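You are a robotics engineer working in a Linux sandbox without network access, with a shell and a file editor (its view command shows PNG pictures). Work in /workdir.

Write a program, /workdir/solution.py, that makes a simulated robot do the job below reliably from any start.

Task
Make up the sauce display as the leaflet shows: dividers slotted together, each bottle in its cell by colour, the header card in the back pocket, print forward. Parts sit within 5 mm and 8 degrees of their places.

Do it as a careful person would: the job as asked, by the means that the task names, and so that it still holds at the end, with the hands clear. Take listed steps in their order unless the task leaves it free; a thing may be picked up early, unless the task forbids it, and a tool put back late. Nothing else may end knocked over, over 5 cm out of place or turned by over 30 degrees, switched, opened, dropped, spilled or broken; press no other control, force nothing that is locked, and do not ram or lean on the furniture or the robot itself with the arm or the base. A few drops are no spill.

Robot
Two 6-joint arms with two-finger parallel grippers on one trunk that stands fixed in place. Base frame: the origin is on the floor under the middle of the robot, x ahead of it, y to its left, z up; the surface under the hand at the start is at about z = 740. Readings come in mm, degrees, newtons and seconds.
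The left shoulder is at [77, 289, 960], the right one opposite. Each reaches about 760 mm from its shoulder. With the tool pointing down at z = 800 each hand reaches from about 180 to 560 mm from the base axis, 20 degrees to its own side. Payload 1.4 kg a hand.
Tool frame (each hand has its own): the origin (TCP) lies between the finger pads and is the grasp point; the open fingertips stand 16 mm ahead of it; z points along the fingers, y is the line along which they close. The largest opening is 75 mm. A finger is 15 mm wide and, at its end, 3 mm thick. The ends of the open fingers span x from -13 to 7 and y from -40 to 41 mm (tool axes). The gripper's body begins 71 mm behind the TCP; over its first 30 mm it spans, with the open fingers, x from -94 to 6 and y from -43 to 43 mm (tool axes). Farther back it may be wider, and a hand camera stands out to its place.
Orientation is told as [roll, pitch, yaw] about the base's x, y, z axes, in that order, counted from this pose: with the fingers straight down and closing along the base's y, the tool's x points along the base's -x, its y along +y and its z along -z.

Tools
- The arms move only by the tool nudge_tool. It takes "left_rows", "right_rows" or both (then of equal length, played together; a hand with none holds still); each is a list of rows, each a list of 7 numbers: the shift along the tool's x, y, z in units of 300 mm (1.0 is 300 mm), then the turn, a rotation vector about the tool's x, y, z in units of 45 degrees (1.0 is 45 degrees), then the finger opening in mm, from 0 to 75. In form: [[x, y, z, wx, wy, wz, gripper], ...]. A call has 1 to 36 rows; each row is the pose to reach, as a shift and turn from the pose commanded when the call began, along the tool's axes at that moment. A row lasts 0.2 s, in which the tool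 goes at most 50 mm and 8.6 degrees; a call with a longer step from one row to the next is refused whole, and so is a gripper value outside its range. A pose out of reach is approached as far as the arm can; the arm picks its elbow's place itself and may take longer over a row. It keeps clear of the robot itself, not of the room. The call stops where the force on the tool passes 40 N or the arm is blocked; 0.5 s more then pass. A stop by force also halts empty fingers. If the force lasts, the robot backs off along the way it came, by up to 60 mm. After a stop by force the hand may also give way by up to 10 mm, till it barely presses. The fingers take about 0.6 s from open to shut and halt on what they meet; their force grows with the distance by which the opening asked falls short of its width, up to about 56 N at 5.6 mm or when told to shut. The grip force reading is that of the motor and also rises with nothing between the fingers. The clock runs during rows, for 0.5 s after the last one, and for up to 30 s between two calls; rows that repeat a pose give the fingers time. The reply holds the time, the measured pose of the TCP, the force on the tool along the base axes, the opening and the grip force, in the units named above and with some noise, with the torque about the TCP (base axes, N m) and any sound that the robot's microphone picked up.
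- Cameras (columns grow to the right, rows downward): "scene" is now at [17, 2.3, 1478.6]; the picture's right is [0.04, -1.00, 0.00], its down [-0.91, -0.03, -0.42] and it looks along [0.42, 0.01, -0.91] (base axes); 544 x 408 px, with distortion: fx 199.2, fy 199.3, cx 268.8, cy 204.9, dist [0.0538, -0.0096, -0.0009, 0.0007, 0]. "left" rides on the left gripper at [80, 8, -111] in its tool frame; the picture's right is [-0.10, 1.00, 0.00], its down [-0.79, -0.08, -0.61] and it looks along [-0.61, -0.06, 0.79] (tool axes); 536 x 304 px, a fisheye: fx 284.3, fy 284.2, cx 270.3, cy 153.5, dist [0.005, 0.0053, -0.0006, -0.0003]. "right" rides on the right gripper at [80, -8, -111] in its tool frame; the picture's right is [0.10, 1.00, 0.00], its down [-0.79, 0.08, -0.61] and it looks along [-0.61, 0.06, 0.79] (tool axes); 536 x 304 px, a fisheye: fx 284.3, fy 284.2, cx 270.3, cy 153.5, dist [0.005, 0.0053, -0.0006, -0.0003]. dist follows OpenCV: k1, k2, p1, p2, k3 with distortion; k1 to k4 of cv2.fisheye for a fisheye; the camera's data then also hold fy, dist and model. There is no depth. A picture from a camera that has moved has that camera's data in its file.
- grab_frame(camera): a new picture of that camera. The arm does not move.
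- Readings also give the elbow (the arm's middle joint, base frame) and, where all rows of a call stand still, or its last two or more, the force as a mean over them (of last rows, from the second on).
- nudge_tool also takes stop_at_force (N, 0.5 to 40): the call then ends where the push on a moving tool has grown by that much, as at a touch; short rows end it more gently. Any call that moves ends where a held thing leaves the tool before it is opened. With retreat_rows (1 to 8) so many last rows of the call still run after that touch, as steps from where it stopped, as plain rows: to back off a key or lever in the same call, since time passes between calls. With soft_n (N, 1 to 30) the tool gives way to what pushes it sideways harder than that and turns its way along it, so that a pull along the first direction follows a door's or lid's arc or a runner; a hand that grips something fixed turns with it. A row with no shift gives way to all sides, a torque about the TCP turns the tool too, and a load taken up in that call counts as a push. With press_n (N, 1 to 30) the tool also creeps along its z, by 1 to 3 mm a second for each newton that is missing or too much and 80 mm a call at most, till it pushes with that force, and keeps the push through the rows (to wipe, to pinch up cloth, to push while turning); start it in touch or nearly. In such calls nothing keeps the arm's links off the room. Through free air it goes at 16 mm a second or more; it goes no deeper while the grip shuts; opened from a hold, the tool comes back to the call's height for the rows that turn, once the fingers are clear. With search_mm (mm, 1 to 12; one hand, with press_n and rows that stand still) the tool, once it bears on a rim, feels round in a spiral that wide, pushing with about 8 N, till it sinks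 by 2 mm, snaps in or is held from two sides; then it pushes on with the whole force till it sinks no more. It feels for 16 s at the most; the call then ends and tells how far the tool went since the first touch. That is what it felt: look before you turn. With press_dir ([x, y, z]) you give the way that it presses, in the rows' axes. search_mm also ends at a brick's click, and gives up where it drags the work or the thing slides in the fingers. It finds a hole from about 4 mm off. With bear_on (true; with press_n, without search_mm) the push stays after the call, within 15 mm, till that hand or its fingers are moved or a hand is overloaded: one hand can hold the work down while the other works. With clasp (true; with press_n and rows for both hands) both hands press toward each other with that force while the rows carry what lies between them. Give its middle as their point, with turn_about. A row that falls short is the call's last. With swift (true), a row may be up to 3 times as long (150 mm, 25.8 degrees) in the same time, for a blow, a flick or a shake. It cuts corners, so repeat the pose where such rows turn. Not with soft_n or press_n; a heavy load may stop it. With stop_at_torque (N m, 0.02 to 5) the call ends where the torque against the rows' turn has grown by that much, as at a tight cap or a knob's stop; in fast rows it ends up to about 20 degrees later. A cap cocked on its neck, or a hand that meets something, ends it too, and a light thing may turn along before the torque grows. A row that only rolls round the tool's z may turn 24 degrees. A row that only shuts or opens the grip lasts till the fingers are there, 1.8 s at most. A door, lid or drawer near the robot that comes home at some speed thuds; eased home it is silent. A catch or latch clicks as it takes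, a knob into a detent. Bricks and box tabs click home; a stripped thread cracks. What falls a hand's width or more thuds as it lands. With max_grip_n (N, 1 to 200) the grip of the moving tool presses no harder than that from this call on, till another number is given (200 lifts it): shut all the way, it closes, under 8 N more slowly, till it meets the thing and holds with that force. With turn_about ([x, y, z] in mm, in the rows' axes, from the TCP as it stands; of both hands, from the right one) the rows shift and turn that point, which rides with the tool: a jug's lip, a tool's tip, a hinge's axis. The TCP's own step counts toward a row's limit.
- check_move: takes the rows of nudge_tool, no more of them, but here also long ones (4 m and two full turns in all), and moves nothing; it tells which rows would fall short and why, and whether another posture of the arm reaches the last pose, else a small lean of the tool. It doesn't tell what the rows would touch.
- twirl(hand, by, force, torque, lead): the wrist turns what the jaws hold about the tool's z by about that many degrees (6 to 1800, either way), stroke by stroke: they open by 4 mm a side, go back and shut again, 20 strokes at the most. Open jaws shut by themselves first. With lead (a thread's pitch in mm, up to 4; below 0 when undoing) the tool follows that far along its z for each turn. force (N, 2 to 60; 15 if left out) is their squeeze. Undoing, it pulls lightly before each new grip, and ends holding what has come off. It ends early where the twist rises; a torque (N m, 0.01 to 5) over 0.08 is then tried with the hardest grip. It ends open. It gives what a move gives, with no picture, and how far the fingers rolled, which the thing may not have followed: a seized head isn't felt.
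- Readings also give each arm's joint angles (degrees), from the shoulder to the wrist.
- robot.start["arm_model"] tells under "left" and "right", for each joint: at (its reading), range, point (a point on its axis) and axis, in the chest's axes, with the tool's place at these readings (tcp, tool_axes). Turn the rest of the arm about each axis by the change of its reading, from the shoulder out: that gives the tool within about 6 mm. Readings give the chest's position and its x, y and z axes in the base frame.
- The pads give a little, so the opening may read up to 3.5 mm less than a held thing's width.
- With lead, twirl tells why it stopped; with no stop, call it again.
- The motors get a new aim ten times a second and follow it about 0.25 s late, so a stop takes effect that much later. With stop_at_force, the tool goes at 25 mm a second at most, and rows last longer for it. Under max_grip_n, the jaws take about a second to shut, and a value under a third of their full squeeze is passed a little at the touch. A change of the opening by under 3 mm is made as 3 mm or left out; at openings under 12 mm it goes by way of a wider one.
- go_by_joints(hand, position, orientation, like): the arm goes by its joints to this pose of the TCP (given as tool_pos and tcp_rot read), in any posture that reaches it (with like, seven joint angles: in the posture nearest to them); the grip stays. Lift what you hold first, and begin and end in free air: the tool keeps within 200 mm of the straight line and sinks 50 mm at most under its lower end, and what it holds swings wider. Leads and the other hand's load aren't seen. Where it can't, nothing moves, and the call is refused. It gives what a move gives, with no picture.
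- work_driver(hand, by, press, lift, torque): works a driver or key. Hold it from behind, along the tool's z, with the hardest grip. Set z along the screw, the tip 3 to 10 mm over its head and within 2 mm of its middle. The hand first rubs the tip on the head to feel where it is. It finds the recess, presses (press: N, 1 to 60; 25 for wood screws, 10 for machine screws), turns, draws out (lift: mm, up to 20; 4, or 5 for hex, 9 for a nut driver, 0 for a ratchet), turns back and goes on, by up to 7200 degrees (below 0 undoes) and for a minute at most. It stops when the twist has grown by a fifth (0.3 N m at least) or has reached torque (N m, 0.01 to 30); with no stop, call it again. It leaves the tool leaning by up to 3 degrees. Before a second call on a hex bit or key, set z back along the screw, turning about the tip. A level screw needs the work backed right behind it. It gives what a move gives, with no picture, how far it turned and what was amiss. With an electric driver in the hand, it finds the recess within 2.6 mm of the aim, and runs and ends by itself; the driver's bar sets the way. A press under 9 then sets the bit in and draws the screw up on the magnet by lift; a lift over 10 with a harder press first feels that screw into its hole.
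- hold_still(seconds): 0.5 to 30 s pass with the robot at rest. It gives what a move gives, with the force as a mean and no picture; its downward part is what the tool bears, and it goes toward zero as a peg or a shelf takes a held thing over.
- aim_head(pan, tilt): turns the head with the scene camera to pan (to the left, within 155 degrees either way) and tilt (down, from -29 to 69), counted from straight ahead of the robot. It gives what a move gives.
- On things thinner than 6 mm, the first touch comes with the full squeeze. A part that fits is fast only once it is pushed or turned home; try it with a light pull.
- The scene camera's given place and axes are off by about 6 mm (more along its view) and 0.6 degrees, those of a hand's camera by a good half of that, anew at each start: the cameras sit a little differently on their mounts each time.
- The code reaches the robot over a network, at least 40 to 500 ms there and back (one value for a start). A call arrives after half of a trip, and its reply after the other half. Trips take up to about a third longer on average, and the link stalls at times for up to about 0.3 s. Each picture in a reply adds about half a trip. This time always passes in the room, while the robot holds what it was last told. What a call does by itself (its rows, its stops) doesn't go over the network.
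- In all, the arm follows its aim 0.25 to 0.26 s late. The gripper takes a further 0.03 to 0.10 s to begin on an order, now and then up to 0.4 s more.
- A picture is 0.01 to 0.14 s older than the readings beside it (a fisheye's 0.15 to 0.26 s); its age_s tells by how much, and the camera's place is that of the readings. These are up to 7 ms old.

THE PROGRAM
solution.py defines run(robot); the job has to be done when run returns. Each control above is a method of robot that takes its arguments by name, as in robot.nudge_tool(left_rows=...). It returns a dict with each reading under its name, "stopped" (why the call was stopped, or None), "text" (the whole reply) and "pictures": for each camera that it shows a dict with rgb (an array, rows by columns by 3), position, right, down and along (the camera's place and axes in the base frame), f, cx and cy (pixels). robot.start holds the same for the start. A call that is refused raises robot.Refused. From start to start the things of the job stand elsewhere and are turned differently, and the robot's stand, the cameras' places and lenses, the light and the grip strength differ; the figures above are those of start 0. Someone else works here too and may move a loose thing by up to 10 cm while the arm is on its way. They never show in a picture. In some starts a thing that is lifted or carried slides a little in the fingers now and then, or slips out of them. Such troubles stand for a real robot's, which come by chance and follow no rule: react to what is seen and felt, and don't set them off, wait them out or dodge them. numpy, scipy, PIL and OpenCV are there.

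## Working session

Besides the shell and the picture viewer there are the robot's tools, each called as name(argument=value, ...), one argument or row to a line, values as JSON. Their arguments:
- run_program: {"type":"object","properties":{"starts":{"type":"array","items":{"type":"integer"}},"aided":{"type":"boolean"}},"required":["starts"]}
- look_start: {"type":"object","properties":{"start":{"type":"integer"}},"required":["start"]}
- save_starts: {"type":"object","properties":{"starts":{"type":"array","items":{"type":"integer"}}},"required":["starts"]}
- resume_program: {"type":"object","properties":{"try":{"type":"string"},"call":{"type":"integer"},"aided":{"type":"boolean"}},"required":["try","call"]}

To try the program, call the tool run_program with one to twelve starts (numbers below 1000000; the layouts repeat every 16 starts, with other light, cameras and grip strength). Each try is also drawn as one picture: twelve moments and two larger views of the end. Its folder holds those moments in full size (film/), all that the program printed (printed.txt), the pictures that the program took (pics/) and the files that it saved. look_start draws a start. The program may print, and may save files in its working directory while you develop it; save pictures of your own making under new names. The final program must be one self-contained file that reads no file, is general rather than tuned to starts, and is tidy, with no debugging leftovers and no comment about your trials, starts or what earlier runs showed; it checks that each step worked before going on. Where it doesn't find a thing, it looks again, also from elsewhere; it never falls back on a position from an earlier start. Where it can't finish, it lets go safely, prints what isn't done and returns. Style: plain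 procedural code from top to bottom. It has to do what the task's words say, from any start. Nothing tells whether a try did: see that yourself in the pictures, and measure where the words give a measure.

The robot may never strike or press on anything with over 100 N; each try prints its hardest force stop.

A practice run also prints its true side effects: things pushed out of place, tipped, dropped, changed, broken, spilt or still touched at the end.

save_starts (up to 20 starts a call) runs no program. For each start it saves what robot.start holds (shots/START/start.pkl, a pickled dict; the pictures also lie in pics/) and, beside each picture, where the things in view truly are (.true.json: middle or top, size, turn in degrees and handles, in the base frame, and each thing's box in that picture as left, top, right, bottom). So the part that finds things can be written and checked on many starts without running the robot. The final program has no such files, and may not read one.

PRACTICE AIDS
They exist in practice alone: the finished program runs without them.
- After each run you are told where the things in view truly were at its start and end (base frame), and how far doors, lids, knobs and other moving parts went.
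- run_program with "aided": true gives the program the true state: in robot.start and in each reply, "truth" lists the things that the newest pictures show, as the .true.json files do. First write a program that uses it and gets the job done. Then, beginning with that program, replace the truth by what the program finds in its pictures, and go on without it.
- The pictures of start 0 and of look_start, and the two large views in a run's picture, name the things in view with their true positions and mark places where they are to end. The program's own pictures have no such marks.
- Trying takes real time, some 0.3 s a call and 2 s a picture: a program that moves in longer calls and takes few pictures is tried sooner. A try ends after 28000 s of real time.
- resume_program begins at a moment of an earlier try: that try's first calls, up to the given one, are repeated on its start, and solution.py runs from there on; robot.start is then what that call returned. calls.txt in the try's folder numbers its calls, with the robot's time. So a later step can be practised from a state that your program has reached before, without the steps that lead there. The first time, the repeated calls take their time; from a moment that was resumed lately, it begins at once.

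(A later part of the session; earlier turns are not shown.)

View /workdir/tmp/a.png

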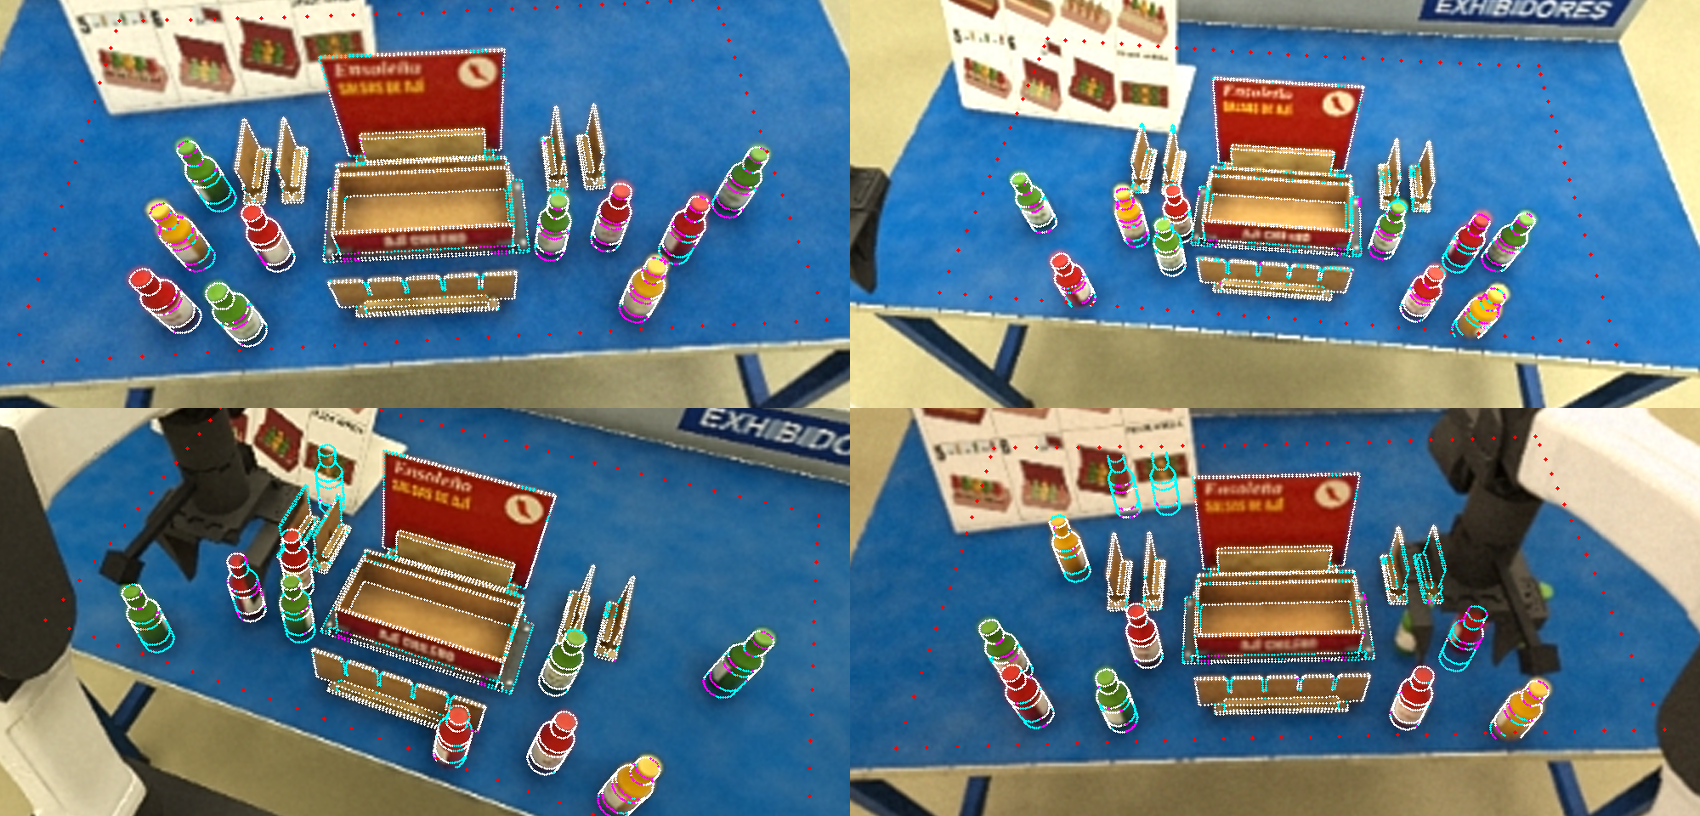

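```bash
cd /workdir; ls; ls src runs runs/007_start0 | head -100; wc -l src/*
```

```text
ba.py
build.py
dev.py
geo0.py
kin.py
lib0.py
model0.py
mont.py
pics
reach1.py
runs
shots
solution.py
src
start0
t1.py
t10.py
t11.py
t12.py
t13.py
t14.py
t15.py
t16.py
t17.py
t18.py
t19.py
t2.py
t20.py
t21.py
t3.py
t4.py
t5.py
t6.py
t7.py
t8.py
t9.py
tmp
up.py
vis0.py
runs:
002_start1
003_start2
004_start0
005_start0
006_start12
006_start13
006_start2
007_start0

runs/007_start0:
calls.txt
ck_01.pkl
ck_02.pkl
ck_03.pkl
ck_04.pkl
film
film.png
log.pkl
pics
printed.txt
solution.py
trace.txt

src:
a_base.py
b_model.py
c_vision.py
d_arm.py
e_look.py
f_move.py
g_job.py
z_dev.py
   94 src/a_base.py
  128 src/b_model.py
  186 src/c_vision.py
  113 src/d_arm.py
  157 src/e_look.py
  155 src/f_move.py
  279 src/g_job.py
   83 src/z_dev.py
 1195 total
```

```bash
cd /workdir; cat src/a_base.py src/b_model.py src/c_vision.py
```

```text
"""Make up the sauce display: dividers, two rows of bottles, header card.

All poses are 4x4 matrices in the bench frame: its origin is on the bench top under
the middle of the tray, x points to the tray's back, y to its left, z up (mm, degrees).
The pictures are matched against a model of the work station. That tells where the
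hands truly are and how a part sits in the fingers.
"""
from functools import cache
from itertools import product
from types import SimpleNamespace

import cv2
import numpy as np
from scipy.ndimage import gaussian_filter1d
from scipy.spatial.distance import cdist
from scipy.spatial.transform import Rotation

SIDE = {"left": 1, "right": -1}
OTHER = {"left": "right", "right": "left"}
BENCH_Z = 740.0
PITCH = 47.4                    # from cell to cell
FLOOR, RIM, POCKET_RIM = 9.0, 57.5, 69.5
POCKET_X = 51.2
STAND_FLOOR = 6.0
DIVIDER_H, CARD_H, BOTTLE_H = 68.0, 185.0, 112.0
LEAFLET_ROW = ("red", "green", "yellow", "green", "red")


class Trouble(Exception):
    """A step did not work out."""


# ---------------------------------------------------------------- poses

def shift(x=0.0, y=0.0, z=0.0):
    pose = np.eye(4)
    pose[:3, 3] = x, y, z
    return pose


def turn(axis, angle):
    cos, sin = np.cos(np.radians(angle)), np.sin(np.radians(angle))
    i, j = {"x": (1, 2), "y": (2, 0), "z": (0, 1)}[axis]
    pose = np.eye(4)
    pose[i, i], pose[i, j], pose[j, i], pose[j, j] = cos, -sin, sin, cos
    return pose


DOWN = np.diag([-1.0, 1.0, -1.0, 1.0])
inv = np.linalg.inv
norm = np.linalg.norm


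def pointing(azimuth, tilt):
    """Fingers closing level, leaning from straight down by tilt towards the azimuth."""
    return turn("z", azimuth) @ turn("y", -tilt) @ DOWN


def apply(pose, points):
    return np.asarray(points, float) @ pose[:3, :3].T + pose[:3, 3]


def displaced(pose, step):
    """The pose shifted by step[:3] and turned about its own origin by step[3:], in outer axes."""
    out = pose.copy()
    out[:3, :3] = Rotation.from_rotvec(step[3:], degrees=True).as_matrix() @ pose[:3, :3]
    out[:3, 3] += step[:3]
    return out


def motion(step, pivot):
    """The rigid motion that displaces things by a step about the pivot."""
    return displaced(shift(*pivot), step) @ shift(*-pivot)


def difference(start, end):
    """The step that displaces start to end."""
    spin = Rotation.from_matrix(end[:3, :3] @ start[:3, :3].T).as_rotvec(degrees=True)
    return np.r_[end[:3, 3] - start[:3, 3], spin]


def lever(arm):
    """Carries a small step over to a point that lies at arm from the step's origin."""
    out = np.eye(6)
    out[:3, 3:] = np.radians(np.cross(np.eye(3), arm)).T
    return out


def spread(sigmas, pose=np.eye(4)):
    """Covariance of a step, from its standard deviations along the axes of a pose."""
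    axes = np.kron(np.eye(2), pose[:3, :3])
    return axes @ np.diag(np.square(sigmas)) @ axes.T


# ---------------------------------------------------------------- shapes of things

PAINTS = {                      # colour of a face that looks up, and of one that looks sideways
    "bench": ((20, 75, 135), (20, 75, 135)),
    "board": ((205, 150, 80), (135, 88, 38)),
    "tray floor": ((185, 135, 68), (135, 88, 38)),
    "wood": ((165, 128, 58), (112, 86, 38)),
    "steel": ((66, 72, 70), (36, 42, 46)),
    "finger": ((38, 38, 36), (38, 38, 36)),
    "red": ((205, 45, 38), (130, 14, 14)),
    "green": ((95, 150, 38), (42, 88, 16)),
    "yellow": ((230, 175, 40), (165, 110, 12)),
    "label": ((175, 170, 150), (175, 170, 150)),
    "backdrop": ((130, 130, 130), (130, 130, 130)),
    "unknown": ((np.nan,) * 3, (np.nan,) * 3),
}
PRINT = (115, 15, 22)


def loft(low, high, paint, printed=(), gap=5.0):
    """A convex solid between two rings of corners, with sample points along its edges."""
    low, high = np.array(low, float), np.array(high, float)
    low2, high2 = np.roll(low, -1, 0), np.roll(high, -1, 0)
    middle = (low + high).mean(0) / 2
    lids = [np.cross(ring[1] - ring[0], ring[2] - ring[0]) for ring in (low, high)]
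    normals = np.vstack([np.cross(high2 - low, high - low2), lids])
    spots = np.vstack([(low + low2 + high + high2) / 4, low[0], high[0]])
    normals *= (np.sign(((spots - middle) * normals).sum(1)) / norm(normals, axis=1))[:, None]
    top, side = np.array(PAINTS[paint], float)
    colours = side + (top - side) * normals[:, 2:].clip(0, 1)
    colours[list(printed)] = PRINT
    starts, runs = np.vstack([low, high, low]), np.vstack([low2 - low, high2 - high, high - low])
    lengths = norm(runs, axis=1)
    counts = (lengths / gap + 0.7).astype(int) * (paint not in ("bench", "unknown"))
    edge = np.repeat(np.arange(len(counts)), counts)
    along = (np.arange(len(edge)) - (np.cumsum(counts) - counts)[edge] + 0.5) / counts[edge]
    return dict(normals=normals, offsets=(spots * normals).sum(1), colours=colours, middle=middle,
                radius=norm(np.vstack([low, high]) - middle, axis=1).max(),
                points=starts[edge] + runs[edge] * along[:, None], tangents=runs[edge] / lengths[edge, None])


def oblong(xs, ys, z):
    (x0, x1), (y0, y1) = sorted(xs), sorted(ys)
    return [(x0, y0, z), (x0, y1, z), (x1, y1, z), (x1, y0, z)]


def block(xs, ys, zs, paint, printed=()):
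    """Its faces are numbered: 0 front, 1 left, 2 back, 3 right."""
    return loft(oblong(xs, ys, zs[0]), oblong(xs, ys, zs[1]), paint, printed)


def bottle(colour, corners=28):
    """A bottle that stands on z = 0."""
    angles = np.arange(corners) * 2 * np.pi / corners
    rings = [np.c_[r * np.cos(angles), r * np.sin(angles), np.full(corners, z)] for r, z in BOTTLE_PROFILE]
    return [loft(rings[i], rings[i + 1], "label" if i == 1 else colour, gap=3.0) for i in (0, 1, 2, 3, 4, 6)]


def placed(solids, pose):
    axes, out = pose[:3, :3], []
    for solid in solids:
        normals = solid["normals"] @ axes.T
        out.append(dict(solid, normals=normals, offsets=solid["offsets"] + normals @ pose[:3, 3],
                        middle=apply(pose, solid["middle"]), points=apply(pose, solid["points"]),
                        tangents=solid["tangents"] @ axes.T))
    return out


def edge_points(solids):
    return np.vstack([solid["points"] for solid in solids])


def stand(half_length, height, foot):
    """A wooden stand that holds a board along its y."""
    rails = [block((s * 2.3, s * 12), (-half_length, half_length), (6, height), "wood") for s in (-1, 1)]
    return rails + [block((-14, 14), (-foot, foot), (0, 5.8), "wood")]


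def slotted(half_length, slots, from_top):
    """A divider along its y, standing on z = 0."""
    heights = (33.0, 62.5, DIVIDER_H) if from_top else (35.0, 5.5, 0.0)
    solid_part = (0, heights[0]) if from_top else (heights[0], DIVIDER_H)
    out = [block((-1.5, 1.5), (-half_length, half_length), solid_part, "board")]
    for a, b in zip([None] + slots, slots + [None]):
        rings = [oblong((-1.5, 1.5), (-half_length if a is None else a + w, half_length if b is None else b - w), z)
                 for w, z in zip((2.2, 2.2, 5.2), heights)]
        out += [loft(rings[0], rings[1], "board"), loft(rings[1], rings[2], "board")]
    return out


SLOTS = [PITCH * k for k in (-1.5, -0.5, 0.5, 1.5)]
LONG_STAND, CARD_STAND = shift(-130, 0, STAND_FLOOR), shift(125, 0, STAND_FLOOR)
SHORT_STANDS = [shift(95, y, STAND_FLOOR) @ turn("z", 90) for y in (-250, -195, 195, 250)]
BENCH = [block((-190, 440), (-650, 650), (-30, 0), "bench")]
STATION = [block((-49, -46), (-117.2, 117.2), (6, RIM), "board", [0]),
           block((46, 49), (-117.2, 117.2), (6, RIM), "board"),
           block((53.5, 56.5), (-117.2, 117.2), (6, POCKET_RIM), "board"),
           block((-49, 56), (117.2, 120.2), (6, RIM), "board", [0, 1]),
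           block((-49, 56), (-120.2, -117.2), (6, RIM), "board", [0, 3]),
           block((-46, 46), (-117.2, 117.2), (6, FLOOR + 0.4), "tray floor"),
           block((-57.5, 64.7), (-142.7, 142.7), (0, 6), "steel"),
           block((-57.5, 64.7), (120.2, 128.3), (6, 20.3), "steel"),
           block((-57.5, 64.7), (-128.3, -120.2), (6, 20.3), "steel")]
STATION += placed(stand(80, 21.2, 94), shift(-130)) + placed(stand(90, 54.3, 104), shift(125))
for place in SHORT_STANDS:
    STATION += placed(stand(35, 21.2, 49), shift(z=-STAND_FLOOR) @ place)

BOTTLE_PROFILE = [(20.5, 0), (20.5, 18.7), (20.5, 56.1), (20.5, 69.8), (10.5, 88.9), (10.5, 93.6), (12.35, 93.6), (12.35, 111.4)]
SHAPES = {"long divider": slotted(116, SLOTS, True), "short divider": slotted(45, [0.0], False),
          "header card": [block((-1.5, 1.5), (-115.5, 115.5), (0, CARD_H), "board", [0])]}
SHAPES.update({colour: bottle(colour) for colour in LEAFLET_ROW})
HEIGHTS = {"long divider": DIVIDER_H, "short divider": DIVIDER_H, "header card": CARD_H, **dict.fromkeys(LEAFLET_ROW, BOTTLE_H)}

# One finger, level by level: z, x towards the camera, x away from it, inner y, outer y.
FINGER = [(16, 6.8, -3.7, 0.1, 2.7), (7, 6.9, -11.9, 0, 4.2), (-11, 7, -29.2, 1, 7.4), (-50, 7.1, -61.9, 3.2, 23.5)]


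def gripper(opening, paint="finger", margin=0.0):
    """The fingers in the tool frame, and the body behind them."""
    out = [block((-95, 10), (-opening / 2 - 30, opening / 2 + 30), (-100, -47), "unknown"),
           block((-95, 10), (-60, 60), (-190, -66), "unknown")]
    for s in (-1, 1):
        rings = [oblong((near + margin, far - margin), (s * (opening / 2 + a - margin), s * (opening / 2 + b + margin)), z + margin)
                 for z, near, far, a, b in FINGER]
        out += [loft(a, b, paint, gap=2.0) for a, b in zip(rings, rings[1:])]
    return out


# ---------------------------------------------------------------- matching pictures with the model

def distort(picture, x, y):
    k1, k2, p1, p2, k3 = picture["dist"]
    r2 = x * x + y * y
    gain = 1 + r2 * (k1 + r2 * (k2 + r2 * k3))
    return x * gain + 2 * p1 * x * y + p2 * (r2 + 2 * x * x), y * gain + p1 * (r2 + 2 * y * y) + 2 * p2 * x * y


def fisheye_gain(picture, angle):
    return 1 + sum(k * angle ** (2 * i + 2) for i, k in enumerate(picture["dist"]))


def project(picture, camera, points):
    """Pixels of bench points; far outside the picture for those that the lens can't see."""
    x, y, z = np.moveaxis((points - camera[:3, 3]) @ camera[:3, :3], -1, 0)
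    radius = np.hypot(x, y) + 1e-9
    angle = np.arctan2(radius, z)
    if picture["model"] == "fisheye":
        scale = angle * fisheye_gain(picture, angle) / radius
        x, y = x * scale, y * scale
    else:
        x, y = distort(picture, x / np.maximum(z, 1), y / np.maximum(z, 1))
    pixels = np.stack([picture["f"] * x + picture["cx"], picture["fy"] * y + picture["cy"]], -1)
    return np.where(angle[..., None] < 1.1, pixels, -1000.0)


def rays(picture, camera, pixels):
    u, v = (pixels[..., 0] - picture["cx"]) / picture["f"], (pixels[..., 1] - picture["cy"]) / picture["fy"]
    if picture["model"] == "fisheye":
        angle = radius = np.hypot(u, v) + 1e-9
        for _ in range(3):
            angle = radius / fisheye_gain(picture, angle)
        ways = np.stack([u * np.sin(angle) / radius, v * np.sin(angle) / radius, np.cos(angle)], -1)
    else:
        x, y = u, v
        for _ in range(6):
            xd, yd = distort(picture, x, y)
            x, y = x + u - xd, y + v - yd
        ways = np.stack([x, y, np.ones_like(x)], -1)
    return (ways / norm(ways, axis=-1, keepdims=True)) @ camera[:3, :3].T


def in_picture(picture, pixels, border=3):
    height, width = picture["rgb"].shape[:2]
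    return ((pixels > border) & (pixels < np.array([width, height]) - 1 - border)).all(-1)


def cast(solids, eye, ways):
    """Distance to, and colour of, the first solid along each ray."""
    shape, ways = ways.shape[:-1], ways.reshape(-1, 3)
    depth, colour = np.full(len(ways), 1e4), np.full((len(ways), 3), np.nan)
    for solid in solids:
        to = solid["middle"] - eye
        room = to @ to - solid["radius"] ** 2
        near = np.flatnonzero(ways @ to > np.sqrt(room)) if room > 0 else np.arange(len(ways))
        if not len(near):
            continue
        slope = solid["normals"] @ ways[near].T + 1e-12
        reach = (solid["offsets"] - solid["normals"] @ eye)[:, None] / slope
        entries = np.where(slope < 0, reach, -1e9)
        entry = entries.max(0)
        hit = (entry > 0) & (entry < np.where(slope > 0, reach, 1e9).min(0)) & (entry < depth[near])
        depth[near[hit]] = entry[hit]
        colour[near[hit]] = solid["colours"][entries[:, hit].argmax(0)]
    return depth.reshape(shape), colour.reshape(*shape, 3)


def in_sight(solids, camera, points, slack=1.0):
    ways = points - camera[:3, 3]
    distance = norm(ways, axis=-1)
    return cast(solids, camera[:3, 3], ways / distance[..., None])[0] > distance - slack


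def pixel_flow(picture, camera, points, pivot):
    """How the pixels of points move with each part of a small step about the pivot."""
    moves = [np.broadcast_to(e, points.shape) for e in np.eye(3)] + [np.radians(np.cross(e, points - pivot)) for e in np.eye(3)]
    pixels = project(picture, camera, points)
    return np.stack([(project(picture, camera, points + 0.01 * m) - pixels) * 100 for m in moves], -1).clip(-200, 200)


def hues(rgb):
    """How blue, how red and how warm each pixel is, from 0 to 1."""
    r, g, b = np.moveaxis(rgb.astype(np.float32), -1, 0)
    return np.stack([((b - r) / (b + r + 25) - 0.15) * 5, ((r - g) / (r + g + 15) - 0.35) * 6,
                     ((r - b) / (r + b + 25) - 0.15) * 5], -1).clip(0, 1)


def fit_areas(picture, camera, others, body, pivot, cover, blurs=(6, 6, 4, 4, 2.5, 2.5, 1.5, 1.5), cell=4):
    """Rough fit: the step about the pivot that lays the body's blurred colour areas over the picture's."""
    height, width = (n // cell for n in picture["rgb"].shape[:2])
    seen = cv2.resize(hues(picture["rgb"]), (width, height), interpolation=cv2.INTER_AREA)
    ways = rays(picture, camera, np.dstack(np.meshgrid(np.arange(width), np.arange(height))) * cell + (cell - 1) / 2)
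    behind, backdrop = cast(others, camera[:3, 3], ways)
    step, prior = np.zeros(6), inv(cover)
    for blur in blurs:
        depth, colour = cast(placed(body, motion(step, pivot)), camera[:3, 3], ways)
        mine = depth < behind
        colour = np.where(mine[..., None], colour, backdrop)
        known = np.isfinite(colour[..., 0]).astype(np.float32)
        weight = cv2.GaussianBlur(known, (0, 0), blur)[..., None] + 1e-3
        model, real = (cv2.GaussianBlur(a * known[..., None], (0, 0), blur) / weight for a in (hues(np.nan_to_num(colour)), seen))
        slope = np.stack(np.gradient((model + real) / 2, cell, axis=(1, 0)), -1)
        use = mine & (known > 0) & (np.abs(slope).sum((2, 3)) > 0.002)
        flow = pixel_flow(picture, camera, camera[:3, 3] + ways[use] * depth[use, None], pivot + step[:3])
        jacobian, miss = (slope[use] @ flow).reshape(-1, 6), (model - real)[use].ravel()
        weighted = jacobian.T / (1 + (miss / 0.5) ** 2) / (0.4 * blur) ** 2
        step += np.linalg.solve(weighted @ jacobian + prior, weighted @ miss - prior @ step)
    return step


def match_edges(picture, camera, solids, points, tangents, reach):
    """For each edge point in sight: its index, its normal in the picture, and the likeness of the
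    model's colour profile to the picture's at half-pixel steps along that normal."""
    pixels = project(picture, camera, points)
    index = np.flatnonzero(in_picture(picture, pixels))
    index = index[in_sight(solids, camera, points[index], 0.7)]
    along = project(picture, camera, points[index] + 0.1 * tangents[index]) - pixels[index]
    along /= norm(along, axis=1, keepdims=True) + 1e-12
    across = along[:, ::-1] * (-1, 1)

    def profile(offsets):
        return cast(solids, camera[:3, 3], rays(picture, camera, pixels[index, None] + across[:, None] * offsets[:, None]))[1]

    keep = np.abs(np.diff(profile(np.array([-0.12, 0.12])), axis=1)).sum((1, 2)) > 30
    index, along, across = index[keep], along[keep], across[keep]
    model = profile(np.arange(-4.75, 5, 0.5))
    keep = np.isfinite(model).all((1, 2))
    index, along, across = index[keep], along[keep], across[keep]
    if not len(index):
        return index, across, np.zeros((0, 4 * reach + 1))
    model = np.diff(gaussian_filter1d(model[keep], 1.5, axis=1, mode="nearest"), axis=1)[:, 2:-2]
    offsets = np.arange(-3.75 - reach, 4 + reach, 0.5)
    line = pixels[index, None] + across[:, None] * offsets[:, None]
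    image = picture["rgb"].astype(np.float32)
    real = sum(cv2.remap(image, (line + a * along[:, None]).astype(np.float32), None, cv2.INTER_LINEAR,
                         borderMode=cv2.BORDER_REPLICATE) for a in (-1.5, 0, 1.5)) / 3
    real = np.lib.stride_tricks.sliding_window_view(np.diff(real, axis=1), model.shape[1], axis=1)
    likeness = np.einsum("ntc,nsct->ns", model, real)
    return index, across, likeness / np.sqrt(((model ** 2).sum((1, 2))[:, None] + 1) * ((real ** 2).sum((2, 3)) + 60))


def best_offsets(likeness, reach):
    """Offset in pixels and height of each line's best match, near ones first."""
    offsets = np.arange(-reach, reach + 0.1, 0.5)
    best = (likeness - 0.15 * (offsets / reach) ** 2).argmax(1).clip(1, len(offsets) - 2)
    a, b, c = (likeness[np.arange(len(best)), best + k] for k in (-1, 0, 1))
    return offsets[best] + ((a - c) / (2 * np.minimum(a - 2 * b + c, -1e-6))).clip(-1, 1) / 2, b


def fit_edges(picture, camera, others, body, pivot, cover, step=np.zeros(6), reaches=(5, 3, 2)):
    """Fine fit: the body's step about the pivot, the information that the picture holds about it,
    how many edge points should be in sight, and the share of them that were found."""
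    prior = inv(cover)
    for reach in reaches:
        solids = placed(body, motion(step, pivot))
        points, tangents = edge_points(solids), np.vstack([solid["tangents"] for solid in solids])
        index, across, likeness = match_edges(picture, camera, others + solids, points, tangents, reach)
        offsets, height = best_offsets(likeness, reach)
        jacobian = np.einsum("na,nab->nb", across, pixel_flow(picture, camera, points[index], pivot + step[:3]))
        more = np.zeros(6)
        for scale in np.geomspace(reach / 1.5, max(0.6, reach / 6), 6):
            weight = ((height - 0.5) * 3).clip(0, 1) / (1 + ((offsets - jacobian @ more) / scale) ** 2) ** 2
            weighted = jacobian.T * weight / (2 * scale) ** 2
            more = np.linalg.solve(weighted @ jacobian + prior, weighted @ offsets - prior @ step)
        step = step + more
    found = (height > 0.6) & (np.abs(offsets - jacobian @ more) < 1)
    return SimpleNamespace(step=step, info=weighted @ jacobian, count=len(index), share=found.sum() / max(len(index), 1))


def fit(picture, camera, others, body, pivot, cover, enough):
    """The fine fit; if it finds too small a share of the edges, once more after a rough fit."""
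    best = fit_edges(picture, camera, others, body, pivot, cover)
    if best.share < enough and best.count:
        step = fit_areas(picture, camera, others, body, pivot, cover)
        best = max(best, fit_edges(picture, camera, others, body, pivot, cover, step, (8, 5, 3, 2)), key=lambda f: f.share)
    return best


def given_camera(picture):
    """The camera's pose in the base frame, as the robot reads it."""
    pose = shift(*picture["position"])
    pose[:3, :3] = Rotation.from_matrix(np.array([picture["right"], picture["down"], picture["along"]]).T).as_matrix()
    return pose
```

```bash
cd /workdir; cat src/d_arm.py src/e_look.py
```

```text
# ---------------------------------------------------------------- where the arms are

LINKS = [(shift(), "z"), (shift(20), "y"), (shift(z=264), "y"), (shift(245, 0, 60), "y"), (shift(74), "z"), (shift(), "x")]
FLANGE = shift(166.3, 0, -44) @ turn("y", 90)
UPPER_ARM, FOREARM, FOREARM_ANGLE = 264.0, np.hypot(245, 60), np.degrees(np.arctan2(245, 60))
LIMITS = np.array([(-120, 120), (-88, 118), (8 - FOREARM_ANGLE, 85), (-88, 88), (-88, 88), (-118, 118)])

# How large the errors of an arm may be: of the base's place, of the tool's place on the wrist, of each
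# joint's zero, its sag under load, its play under load, its scale, and a remainder that holds only nearby.
ERROR_SIZES = np.r_[10, 10, 6, 0.2, 0.2, 0.8, 2, 2, 2, 0.5, 0.5, 0.5,
                    [2.0] * 6, [0.7] * 6, [0.15] * 6, [0.3] * 6, 0.1, 0.08, 0.08, 0.12, 0.12, 0.12]


def shoulder(hand):
    return shift(60, 300 * SIDE[hand], 960)


def link_frames(hand, joints):
    """The frame of each joint and then the tool's, in the base frame."""
    frames = [shoulder(hand)]
    for (offset, axis), angle in zip(LINKS, joints):
        frames.append(frames[-1] @ offset @ turn(axis, angle))
    return np.array(frames[1:] + [frames[-1] @ FLANGE])


def joints_for(hand, tool):
    """The joint angles for a tool pose in the base frame. Out of reach, the elbow is past its limit."""
    wrist = inv(shoulder(hand)) @ tool @ inv(FLANGE)
    swing = np.degrees(np.arctan2(wrist[1, 3], wrist[0, 3]))
    wrist = turn("z", -swing) @ wrist
    pitch, yaw = np.arctan2(-wrist[2, 0], wrist[0, 0]), np.arcsin(wrist[1, 0].clip(-1, 1))
    roll = np.arctan2(-wrist[1, 2], wrist[1, 1])
    out, up = wrist[0, 3] - 20 - 74 * np.cos(pitch), wrist[2, 3] + 74 * np.sin(pitch)
    bend = np.arccos(np.clip((out ** 2 + up ** 2 - UPPER_ARM ** 2 - FOREARM ** 2) / (2 * UPPER_ARM * FOREARM), -1, 1))
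    lean = np.degrees(np.arctan2(out, up) - np.arctan2(FOREARM * np.sin(bend), UPPER_ARM + FOREARM * np.cos(bend)))
    elbow = np.degrees(bend) - FOREARM_ANGLE
    return np.array([swing, lean, elbow, np.degrees(pitch) - lean - elbow, np.degrees(yaw), np.degrees(roll)])


def joint_room(joints):
    return np.minimum(joints - LIMITS[:, 0], LIMITS[:, 1] - joints)


def error_basis(job, arm, joints):
    """The tool pose that these joint readings stand for, and how each error displaces it."""
    frames = job.base @ link_frames(arm.hand, joints)
    tool, origins = frames[-1], frames[:6, :3, 3]
    axes = frames[np.arange(6), :3, [2, 1, 1, 1, 2, 0]]
    by_joint = np.vstack([np.radians(np.cross(axes, tool[:3, 3] - origins)).T, axes.T])
    weights = ((apply(tool, (-44, 0, -100)), 0.8, 6), (origins[3], 0.9, 3), (origins[2], 1.2, 2))
    load = sum(mass * (np.arange(6) < borne) * np.cross(at - origins, axes)[:, 2] for at, mass, borne in weights) / 100
    gains = (1, load, np.tanh(load / 0.05), np.radians(joints), 1)
    return tool, np.hstack([lever(tool[:3, 3]), np.kron(np.eye(2), tool[:3, :3])] + [by_joint * gain for gain in gains])


def tool_pose(job, arm, joints=None):
    """Where the tool truly is, now or at the given joint readings."""
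    tool, basis = error_basis(job, arm, arm.joints if joints is None else joints)
    return displaced(tool, basis @ arm.errors)


def tool_doubt(job, arm):
    basis = error_basis(job, arm, arm.joints)[1]
    return basis @ arm.cover @ basis.T


def reading_for(job, arm, goal):
    """What the tool pose will read when the tool is truly at the goal."""
    reading = inv(job.base) @ goal
    for _ in range(3):
        basis = error_basis(job, arm, joints_for(arm.hand, reading))[1]
        reading = inv(job.base) @ displaced(goal, -basis @ arm.errors)
    return reading


def joints_at(job, arm, goal):
    return joints_for(arm.hand, reading_for(job, arm, goal))


def learn(job, arm, seen, info):
    """Takes in that the best fit to a picture, which holds that much information, puts the tool at seen."""
    tool, basis = error_basis(job, arm, arm.joints)
    gain = arm.cover @ basis.T
    arm.errors = arm.errors + gain @ np.linalg.solve(basis @ gain, difference(tool, seen) - basis @ arm.errors)
    arm.cover = arm.cover - gain @ info @ np.linalg.solve(np.eye(6) + basis @ gain @ info, gain.T)
    arm.cover = (arm.cover + arm.cover.T) / 2
    carry_load(job, arm)


def carry_load(job, arm):
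    if arm.load:
        arm.load.pose = tool_pose(job, arm) @ arm.grip


def take_readings(job, reply):
    for hand, arm in job.arms.items():
        roll, pitch, yaw = reply[hand + "_tcp_rot"]
        arm.reading = shift(*reply[hand + "_tool_pos"]) @ turn("z", yaw) @ turn("y", pitch) @ turn("x", roll) @ DOWN
        arm.gap = reply[hand + "_finger_gap"]
        joints = joints_for(hand, arm.reading)
        kept = np.r_[np.ones(len(ERROR_SIZES) - 6), np.exp(-0.02 - np.abs(joints - arm.joints) / 10 - norm(joints - arm.joints) / 30)]
        arm.errors = arm.errors * kept
        arm.cover = arm.cover * np.outer(kept, kept) + np.diag((1 - kept ** 2) * ERROR_SIZES ** 2)
        arm.joints = joints
        carry_load(job, arm)


def new_arm(hand):
    mount = shift(80, 8 * SIDE[hand], -111) @ turn("z", 90 + 5.6 * SIDE[hand]) @ turn("x", -37.8)
    return SimpleNamespace(hand=hand, mount=mount, joints=np.zeros(6), opening=75.0, load=None, grip=None,
                           errors=np.zeros(len(ERROR_SIZES)), cover=np.diag(ERROR_SIZES ** 2))


# ---------------------------------------------------------------- looking

def new_part(kind, pose):
    return SimpleNamespace(kind=kind, pose=pose, settled=True, done=False)


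def is_bottle(part):
    return part.kind in LEAFLET_ROW


def solids_of(parts):
    return [solid for part in parts for solid in placed(SHAPES[part.kind], part.pose)]


def all_but(job, *parts):
    return [other for other in job.parts if not any(other is part for part in parts)]


def hand_masks(job, looking=None):
    """The grippers, as things that hide what lies behind them."""
    return [solid for arm in job.arms.values()
            for solid in placed(gripper(arm.gap, "unknown", 1 if arm is looking else 4), tool_pose(job, arm))]


def landmarks(job):
    """The solids whose places are known well enough to place a camera by, and the other parts' solids."""
    marks = [part for part in job.parts if not is_bottle(part) and part.settled]
    return BENCH + STATION + solids_of(marks), solids_of(all_but(job, *marks))


def grab(job, camera):
    return job.robot.grab_frame(camera=camera)["pictures"][camera]


def place_hand(job, arm, picture):
    """Learns from a picture of the hand's camera where the hand truly is, and gives that view."""
    tool = tool_pose(job, arm)
    marks, rest = landmarks(job)
    found = fit(picture, tool @ arm.mount, rest + hand_masks(job, arm), marks, tool[:3, 3], tool_doubt(job, arm), 0.7)
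    sure = found.count >= 40 and found.share > 0.55
    if sure:
        learn(job, arm, inv(motion(found.step, tool[:3, 3])) @ tool, found.info)
    return SimpleNamespace(picture=picture, camera=tool_pose(job, arm) @ arm.mount, arm=arm, sure=sure)


def look(job, arm):
    return place_hand(job, arm, grab(job, arm.hand))


def pivot_of(part):
    return apply(part.pose, (0, 0, HEIGHTS[part.kind] / 2))


def fit_part(job, view, part, cover, enough=0.4):
    """Moves the part to where the view shows it. Gives the covariance that remains, or None if it isn't there."""
    others = BENCH + STATION + solids_of(all_but(job, part)) + hand_masks(job, view.arm)
    found = fit(view.picture, view.camera, others, solids_of([part]), pivot_of(part), cover, enough + 0.15)
    if found.count < 15 or found.share < enough:
        return None
    part.pose = motion(found.step, pivot_of(part)) @ part.pose
    return inv(inv(cover) + found.info)


def fit_mount(arm, picture, cover):
    """Corrects the camera's place on the gripper from the outline of the fingers; gives the covariance that remains."""
    picture = dict(picture, rgb=np.repeat(picture["rgb"].max(2, keepdims=True), 3, 2).clip(0, 130))
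    backdrop = [block((-3000, 3000), (-3000, 3000), (150, 160), "backdrop"), block((-210, -200), (-3000, 3000), (-3000, 3000), "backdrop")]
    pivot = arm.mount[:3, 3]
    found = fit_edges(picture, arm.mount, backdrop, gripper(arm.gap), pivot, cover, reaches=(18, 14, 8, 4, 2))
    if found.share < 0.6:
        return cover
    arm.mount = inv(motion(found.step, pivot)) @ arm.mount
    return inv(inv(cover) + found.info)


def pixel_grid(picture):
    height, width = picture["rgb"].shape[:2]
    return np.dstack(np.meshgrid(np.arange(width), np.arange(height))).astype(float)


def sample(image, pixels):
    """The image's values at an n by m array of pixels, zero outside."""
    return cv2.remap(image, pixels.astype(np.float32), None, cv2.INTER_LINEAR)


def search_station(job, picture):
    """Tries the station's colour pattern all over the bench: the best guess of job.base."""
    camera, middle = shift(z=-BENCH_Z) @ given_camera(picture), shift(500)
    ways = rays(picture, camera, pixel_grid(picture)[::4, ::4].reshape(-1, 2))
    depth, colours = cast(placed(landmarks(job)[0], middle), camera[:3, 3], ways)
    points = camera[:3, 3] + ways * depth[:, None] - middle[:3, 3]
    near = (np.abs(points) < (200, 220, 200)).all(1)
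    points, pattern = points[near], hues(colours[near]) - hues(colours[near]).mean(0)
    seen = cv2.GaussianBlur(hues(picture["rgb"]), (0, 0), 2)
    spots = np.array([(x, y, 0) for x in range(300, 750, 15) for y in range(-300, 301, 15)])
    yaws = range(-30, 31, 10)
    scores = np.array([np.einsum("snc,nc->s", sample(seen, project(picture, camera, spots[:, None] + apply(turn("z", yaw), points))), pattern)
                       for yaw in yaws])
    yaw, spot = np.unravel_index(scores.argmax(), scores.shape)
    return inv(shift(*spots[spot]) @ shift(z=BENCH_Z) @ turn("z", yaws[yaw]))


def place_scene_camera(job, picture):
    """The head camera's pose from the station in its picture, or None."""
    camera = job.base @ given_camera(picture)
    marks, rest = landmarks(job)
    back = lever(-camera[:3, 3])
    cover = back @ spread([6, 6, 9, 0.6, 0.6, 0.6], camera) @ back.T + spread([15, 15, 3, 0.1, 0.1, 4])
    step = fit_areas(picture, camera, rest, marks, np.zeros(3), cover, (3, 3, 2, 2, 1.2, 1.2), 2)
    found = fit_edges(picture, camera, rest + hand_masks(job), marks, np.zeros(3), cover, step, (3, 2, 2))
    return inv(motion(found.step, np.zeros(3))) @ camera if found.share > 0.5 else None


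def sauce_colours(rgb):
    """How well each pixel goes with a red, a green and a yellow bottle, from 0 to 1."""
    hue, saturation, value = cv2.split(cv2.cvtColor(np.nan_to_num(rgb).astype(np.float32) / 255, cv2.COLOR_RGB2HSV))
    hue = (hue + 60) % 360 - 60
    bands = {"red": (-25, 16, 0.45), "green": (68, 150, 0.4), "yellow": (32, 64, 0.47)}
    return {colour: (np.minimum(hue - low, high - hue) / 6 + 0.5).clip(0, 1) * ((saturation - full) * 8 + 0.5).clip(0, 1)
            * ((value - 0.1) * 10).clip(0, 1) for colour, (low, high, full) in bands.items()}


def find_bottles(job, picture, camera, wanted):
    """Tries the top of a bottle all over the bench, and gives the best fits, of each colour as many as wanted."""
    spots = np.array([(x, y, 0.0) for x in range(-280, 320, 5) for y in range(-520, 521, 5) if abs(x) > 70 or abs(y) > 150])
    across = np.cross(spots - camera[:3, 3], (0, 0, 1))
    across /= norm(across, axis=1, keepdims=True)
    inside = [(0, 108), (-7, 106), (7, 106), (0, 95), (0, 82), (-10, 72), (10, 72), (-14, 64), (14, 64), (0, 68)]
    outside = [(-21, 108), (21, 108), (-29, 70), (29, 70), (0, 143)]
    aside, height = np.array(inside + outside, float).T
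    points = spots[:, None] + across[:, None] * aside[:, None] + np.outer(height, (0, 0, 1))
    pixels, distance = project(picture, camera, points), norm(points - camera[:3, 3], axis=-1)
    signs = np.r_[np.ones(len(inside)), np.full(len(outside), -0.8)]
    seen = {colour: sample(image, pixels) for colour, image in sauce_colours(picture["rgb"]).items()}
    ways, solids = rays(picture, camera, pixel_grid(picture)), STATION + solids_of(job.parts)
    usable, found = {colour: in_picture(picture, pixels) * 1.0 for colour in seen}, []
    while len(found) < sum(wanted.values()):
        depth, colours = cast(solids, camera[:3, 3], ways)
        clear = sample(depth.astype(np.float32), pixels) > distance
        if found:
            colours[depth < 1e4] = PAINTS[found[-1].kind][0]
        for colour, alike in sauce_colours(colours).items():
            usable[colour] *= clear * (1 - sample(cv2.dilate(alike, np.ones((3, 3))), pixels))
        scores = {colour: (seen[colour] * usable[colour]) @ signs / (usable[colour] @ (signs > 0) + 2) for colour in seen}
        colour = max((c for c in scores if sum(part.kind == c for part in found) < wanted[c]), key=lambda c: scores[c].max())
        if scores[colour].max() < 0.5:
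            break
        best = spots[scores[colour].argmax()]
        near = norm(spots - best, axis=1)
        spot = np.average(spots, 0, (near < 20) * (scores[colour] - scores[colour].max() + 0.1).clip(0))
        found.append(new_part(colour, shift(*spot)))
        solids = solids_of(found[-1:])
        for weights in usable.values():
            weights[near < 38] = 0
    return found
```

```bash
cd /workdir; cat src/f_move.py
```

```text
# ---------------------------------------------------------------- moving

HAND_BALLS = [(x, y, -84, 20) for x in (-76, -44, -12) for y in (-30, 0, 30)]
HAND_BALLS += [(-44, 0, -120, 34), (-44, 0, -166, 42), (20, 0, -125, 12), (50, 0, -122, 13)]


@cache
def hand_balls(opening):
    """Balls (x, y, z, radius) that cover a hand, in its tool frame."""
    tips = edge_points(gripper(opening))[::4]
    carriers = [(x, s * (opening / 2 + 12), -58, 14) for x in (-7, -35, -60) for s in (-1, 1)]
    return np.vstack([np.c_[tips, np.ones(len(tips))], carriers, HAND_BALLS])


def arm_balls(job, arm, joints, opening):
    """Balls that cover the forearm, the hand with its camera and what it holds, in the bench frame."""
    balls = np.vstack([hand_balls(round(opening)), [*apply(arm.mount, (0, 0, -11)), 18]])
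    tool, (elbow, wrist) = tool_pose(job, arm, joints), (job.base @ link_frames(arm.hand, joints))[2:4, :3, 3]
    balls = np.vstack([np.c_[apply(tool, balls[:, :3]), balls[:, 3]], np.c_[np.linspace(elbow, wrist, 6), np.full(6, 55)]])
    return np.vstack([balls, part_balls(arm.load.kind, tool @ arm.grip)]) if arm.load else balls


def part_balls(kind, pose):
    outline = apply(pose, edge_points(SHAPES[kind])[::5])
    return np.c_[outline, np.ones(len(outline))]


def obstacles(job, arm, *ignored):
    """The solids and the other arm's balls, which this arm has to keep clear of."""
    other = job.arms[OTHER[arm.hand]]
    solids = BENCH + STATION + solids_of(all_but(job, arm.load, *ignored))
    return SimpleNamespace(solids=solids, middles=np.array([s["middle"] for s in solids]),
                           radii=np.array([s["radius"] for s in solids]), balls=arm_balls(job, other, other.joints, other.opening))


def clearance(balls, around):
    least = min(40, (cdist(balls[:, :3], around.balls[:, :3]) - balls[:, 3:] - around.balls[:, 3]).min() - 10)
    near = cdist(around.middles, balls[:, :3]) - around.radii[:, None] - balls[:, 3] < least
    for i in np.flatnonzero(near.any(1)):
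        solid, some = around.solids[i], balls[near[i]]
        least = min(least, ((some[:, :3] @ solid["normals"].T - solid["offsets"]).max(1) - some[:, 3]).min())
    return least


def strain(job, arm, poses, opening, around):
    """How close the poses come to the joints' limits and to obstacles; infinite if one can't be taken."""
    postures = [joints_at(job, arm, pose) for pose in poses]
    rooms = np.array([joint_room(joints) for joints in postures])
    if rooms.min() < 2:
        return np.inf
    free = min(clearance(arm_balls(job, arm, joints, opening), around) for joints in postures)
    return np.exp(-rooms.min(0) / (8, 8, 14, 8, 14, 25)).sum() + 2 * np.exp(-free / 8) if free > 1 else np.inf


def play(job, arm, aims, **options):
    """Sends the arm through these commanded poses."""
    for first in range(0, len(aims), 36):
        batch = aims[first:first + 36]
        steps = [difference(np.eye(4), inv(arm.aim) @ aim) / np.repeat([300, 45], 3) for aim in batch]
        reply = job.robot.nudge_tool(**{arm.hand + "_rows": [[*step.tolist(), float(arm.opening)] for step in steps]}, **options)
        take_readings(job, reply)
        arm.aim = batch[-1]
        why = reply["stopped"] or ("out of reach" in reply["text"] and "out of reach")
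        if why:
            arm.aim = arm.reading
            raise Trouble(f"the {arm.hand} arm stopped: {why}")


def gently(count):
    """Shares of a way, row by row: a soft start, a soft end and a rest."""
    shares = np.arange(1, np.ceil(count) + 2) / (np.ceil(count) + 1)
    return np.r_[shares ** 2 * (3 - 2 * shares), 1]


def ease(job, arm, goal, start=None, pace=20):
    """Moves straight by the way from start to goal. Without a start, that also makes up for the arm's lag."""
    step = difference(arm.reading if start is None else reading_for(job, arm, start), reading_for(job, arm, goal))
    play(job, arm, [displaced(arm.aim, step * share) for share in gently(max(norm(step[:3]) / pace, norm(step[3:]) / 4))])


def miss(job, arm, goal):
    """How far the tool, or the foot of what it holds, is from where the goal would put it."""
    foot = arm.grip if arm.load else np.eye(4)
    step = difference(tool_pose(job, arm) @ foot, goal @ foot)
    return max(norm(step[:3]), 1.5 * norm(step[3:]))


def settle(job, arm, goal, within):
    for _ in range(5):
        if miss(job, arm, goal) < within:
            return
        ease(job, arm, goal)


def leg_length(arm, start, end):
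    """The rows that a move by the joints needs."""
    tools = [link_frames(arm.hand, joints)[-1] for joints in np.linspace(start, end, 7)]
    steps = np.array([difference(a, b) for a, b in zip(tools, tools[1:])])
    return 6 * max(norm(steps[:, :3], axis=1).max() / 30, norm(steps[:, 3:], axis=1).max() / 5.2)


def detours(arm, joints):
    """The posture itself, and those with the tool raised and drawn in towards the shoulder."""
    tool, inward = link_frames(arm.hand, joints)[-1], turn("z", joints[0])[:3, 0] * -1
    others = [joints_for(arm.hand, shift(*(inward * back + (0, 0, rise))) @ tool)
              for rise in (0, 30, 70, 120, 180) for back in (0, 50, 130) if rise or back]
    return [joints] + [other for other in others if joint_room(other).min() > 2]


def find_route(job, arm, end):
    """The shortest clear way to a posture by two detours at the most: a list of postures, or None."""
    around, opening = obstacles(job, arm), max(arm.gap, arm.opening)
    ends = [(tool_pose(job, arm, q)[:3, 3], clearance(arm_balls(job, arm, q, opening), around)) for q in (arm.joints, end)]

    @cache
    def clear(start, stop):
        for joints in np.linspace(start, stop, int(2 * leg_length(arm, start, stop)) + 2):
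            at = tool_pose(job, arm, joints)[:3, 3]
            needed = min(18, *(free - 3 + 0.15 * norm(at - spot) for spot, free in ends))
            if clearance(arm_balls(job, arm, joints, opening), around) < needed:
                return False
        return True

    routes = [np.array([arm.joints, a, b, end]) for a in detours(arm, arm.joints) for b in detours(arm, end)]
    for route in sorted(routes, key=lambda r: norm(np.diff(r, axis=0) * (2, 2, 2, 1, 1, 0.5), axis=1).sum()):
        if all(clear(tuple(route[i]), tuple(route[i + 1])) for i in (0, 2, 1)):
            return route
    return None


def follow(job, arm, route):
    for start, end in zip(route, route[1:]):
        if norm(end - start) > 0.1:
            lag = difference(link_frames(arm.hand, start)[-1], arm.aim)
            rows = leg_length(arm, start, end) + norm(lag[:3]) / 20 + norm(lag[3:]) / 4
            play(job, arm, [displaced(link_frames(arm.hand, start + (end - start) * share)[-1], lag * (1 - share)) for share in gently(rows)])


def travel(job, arm, end):
    route = find_route(job, arm, end)
    if route is None:
        raise Trouble(f"no clear way for the {arm.hand} arm")
    follow(job, arm, route)


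def set_fingers(job, arm, opening, **options):
    arm.opening = opening
    play(job, arm, [arm.aim] * 2, **options)


def parked(arm):
    """The posture that keeps the arm out of the head camera's view of the bench."""
    return joints_for(arm.hand, shift(200, 530 * SIDE[arm.hand], 1020) @ pointing(30 * SIDE[arm.hand], 10))
```

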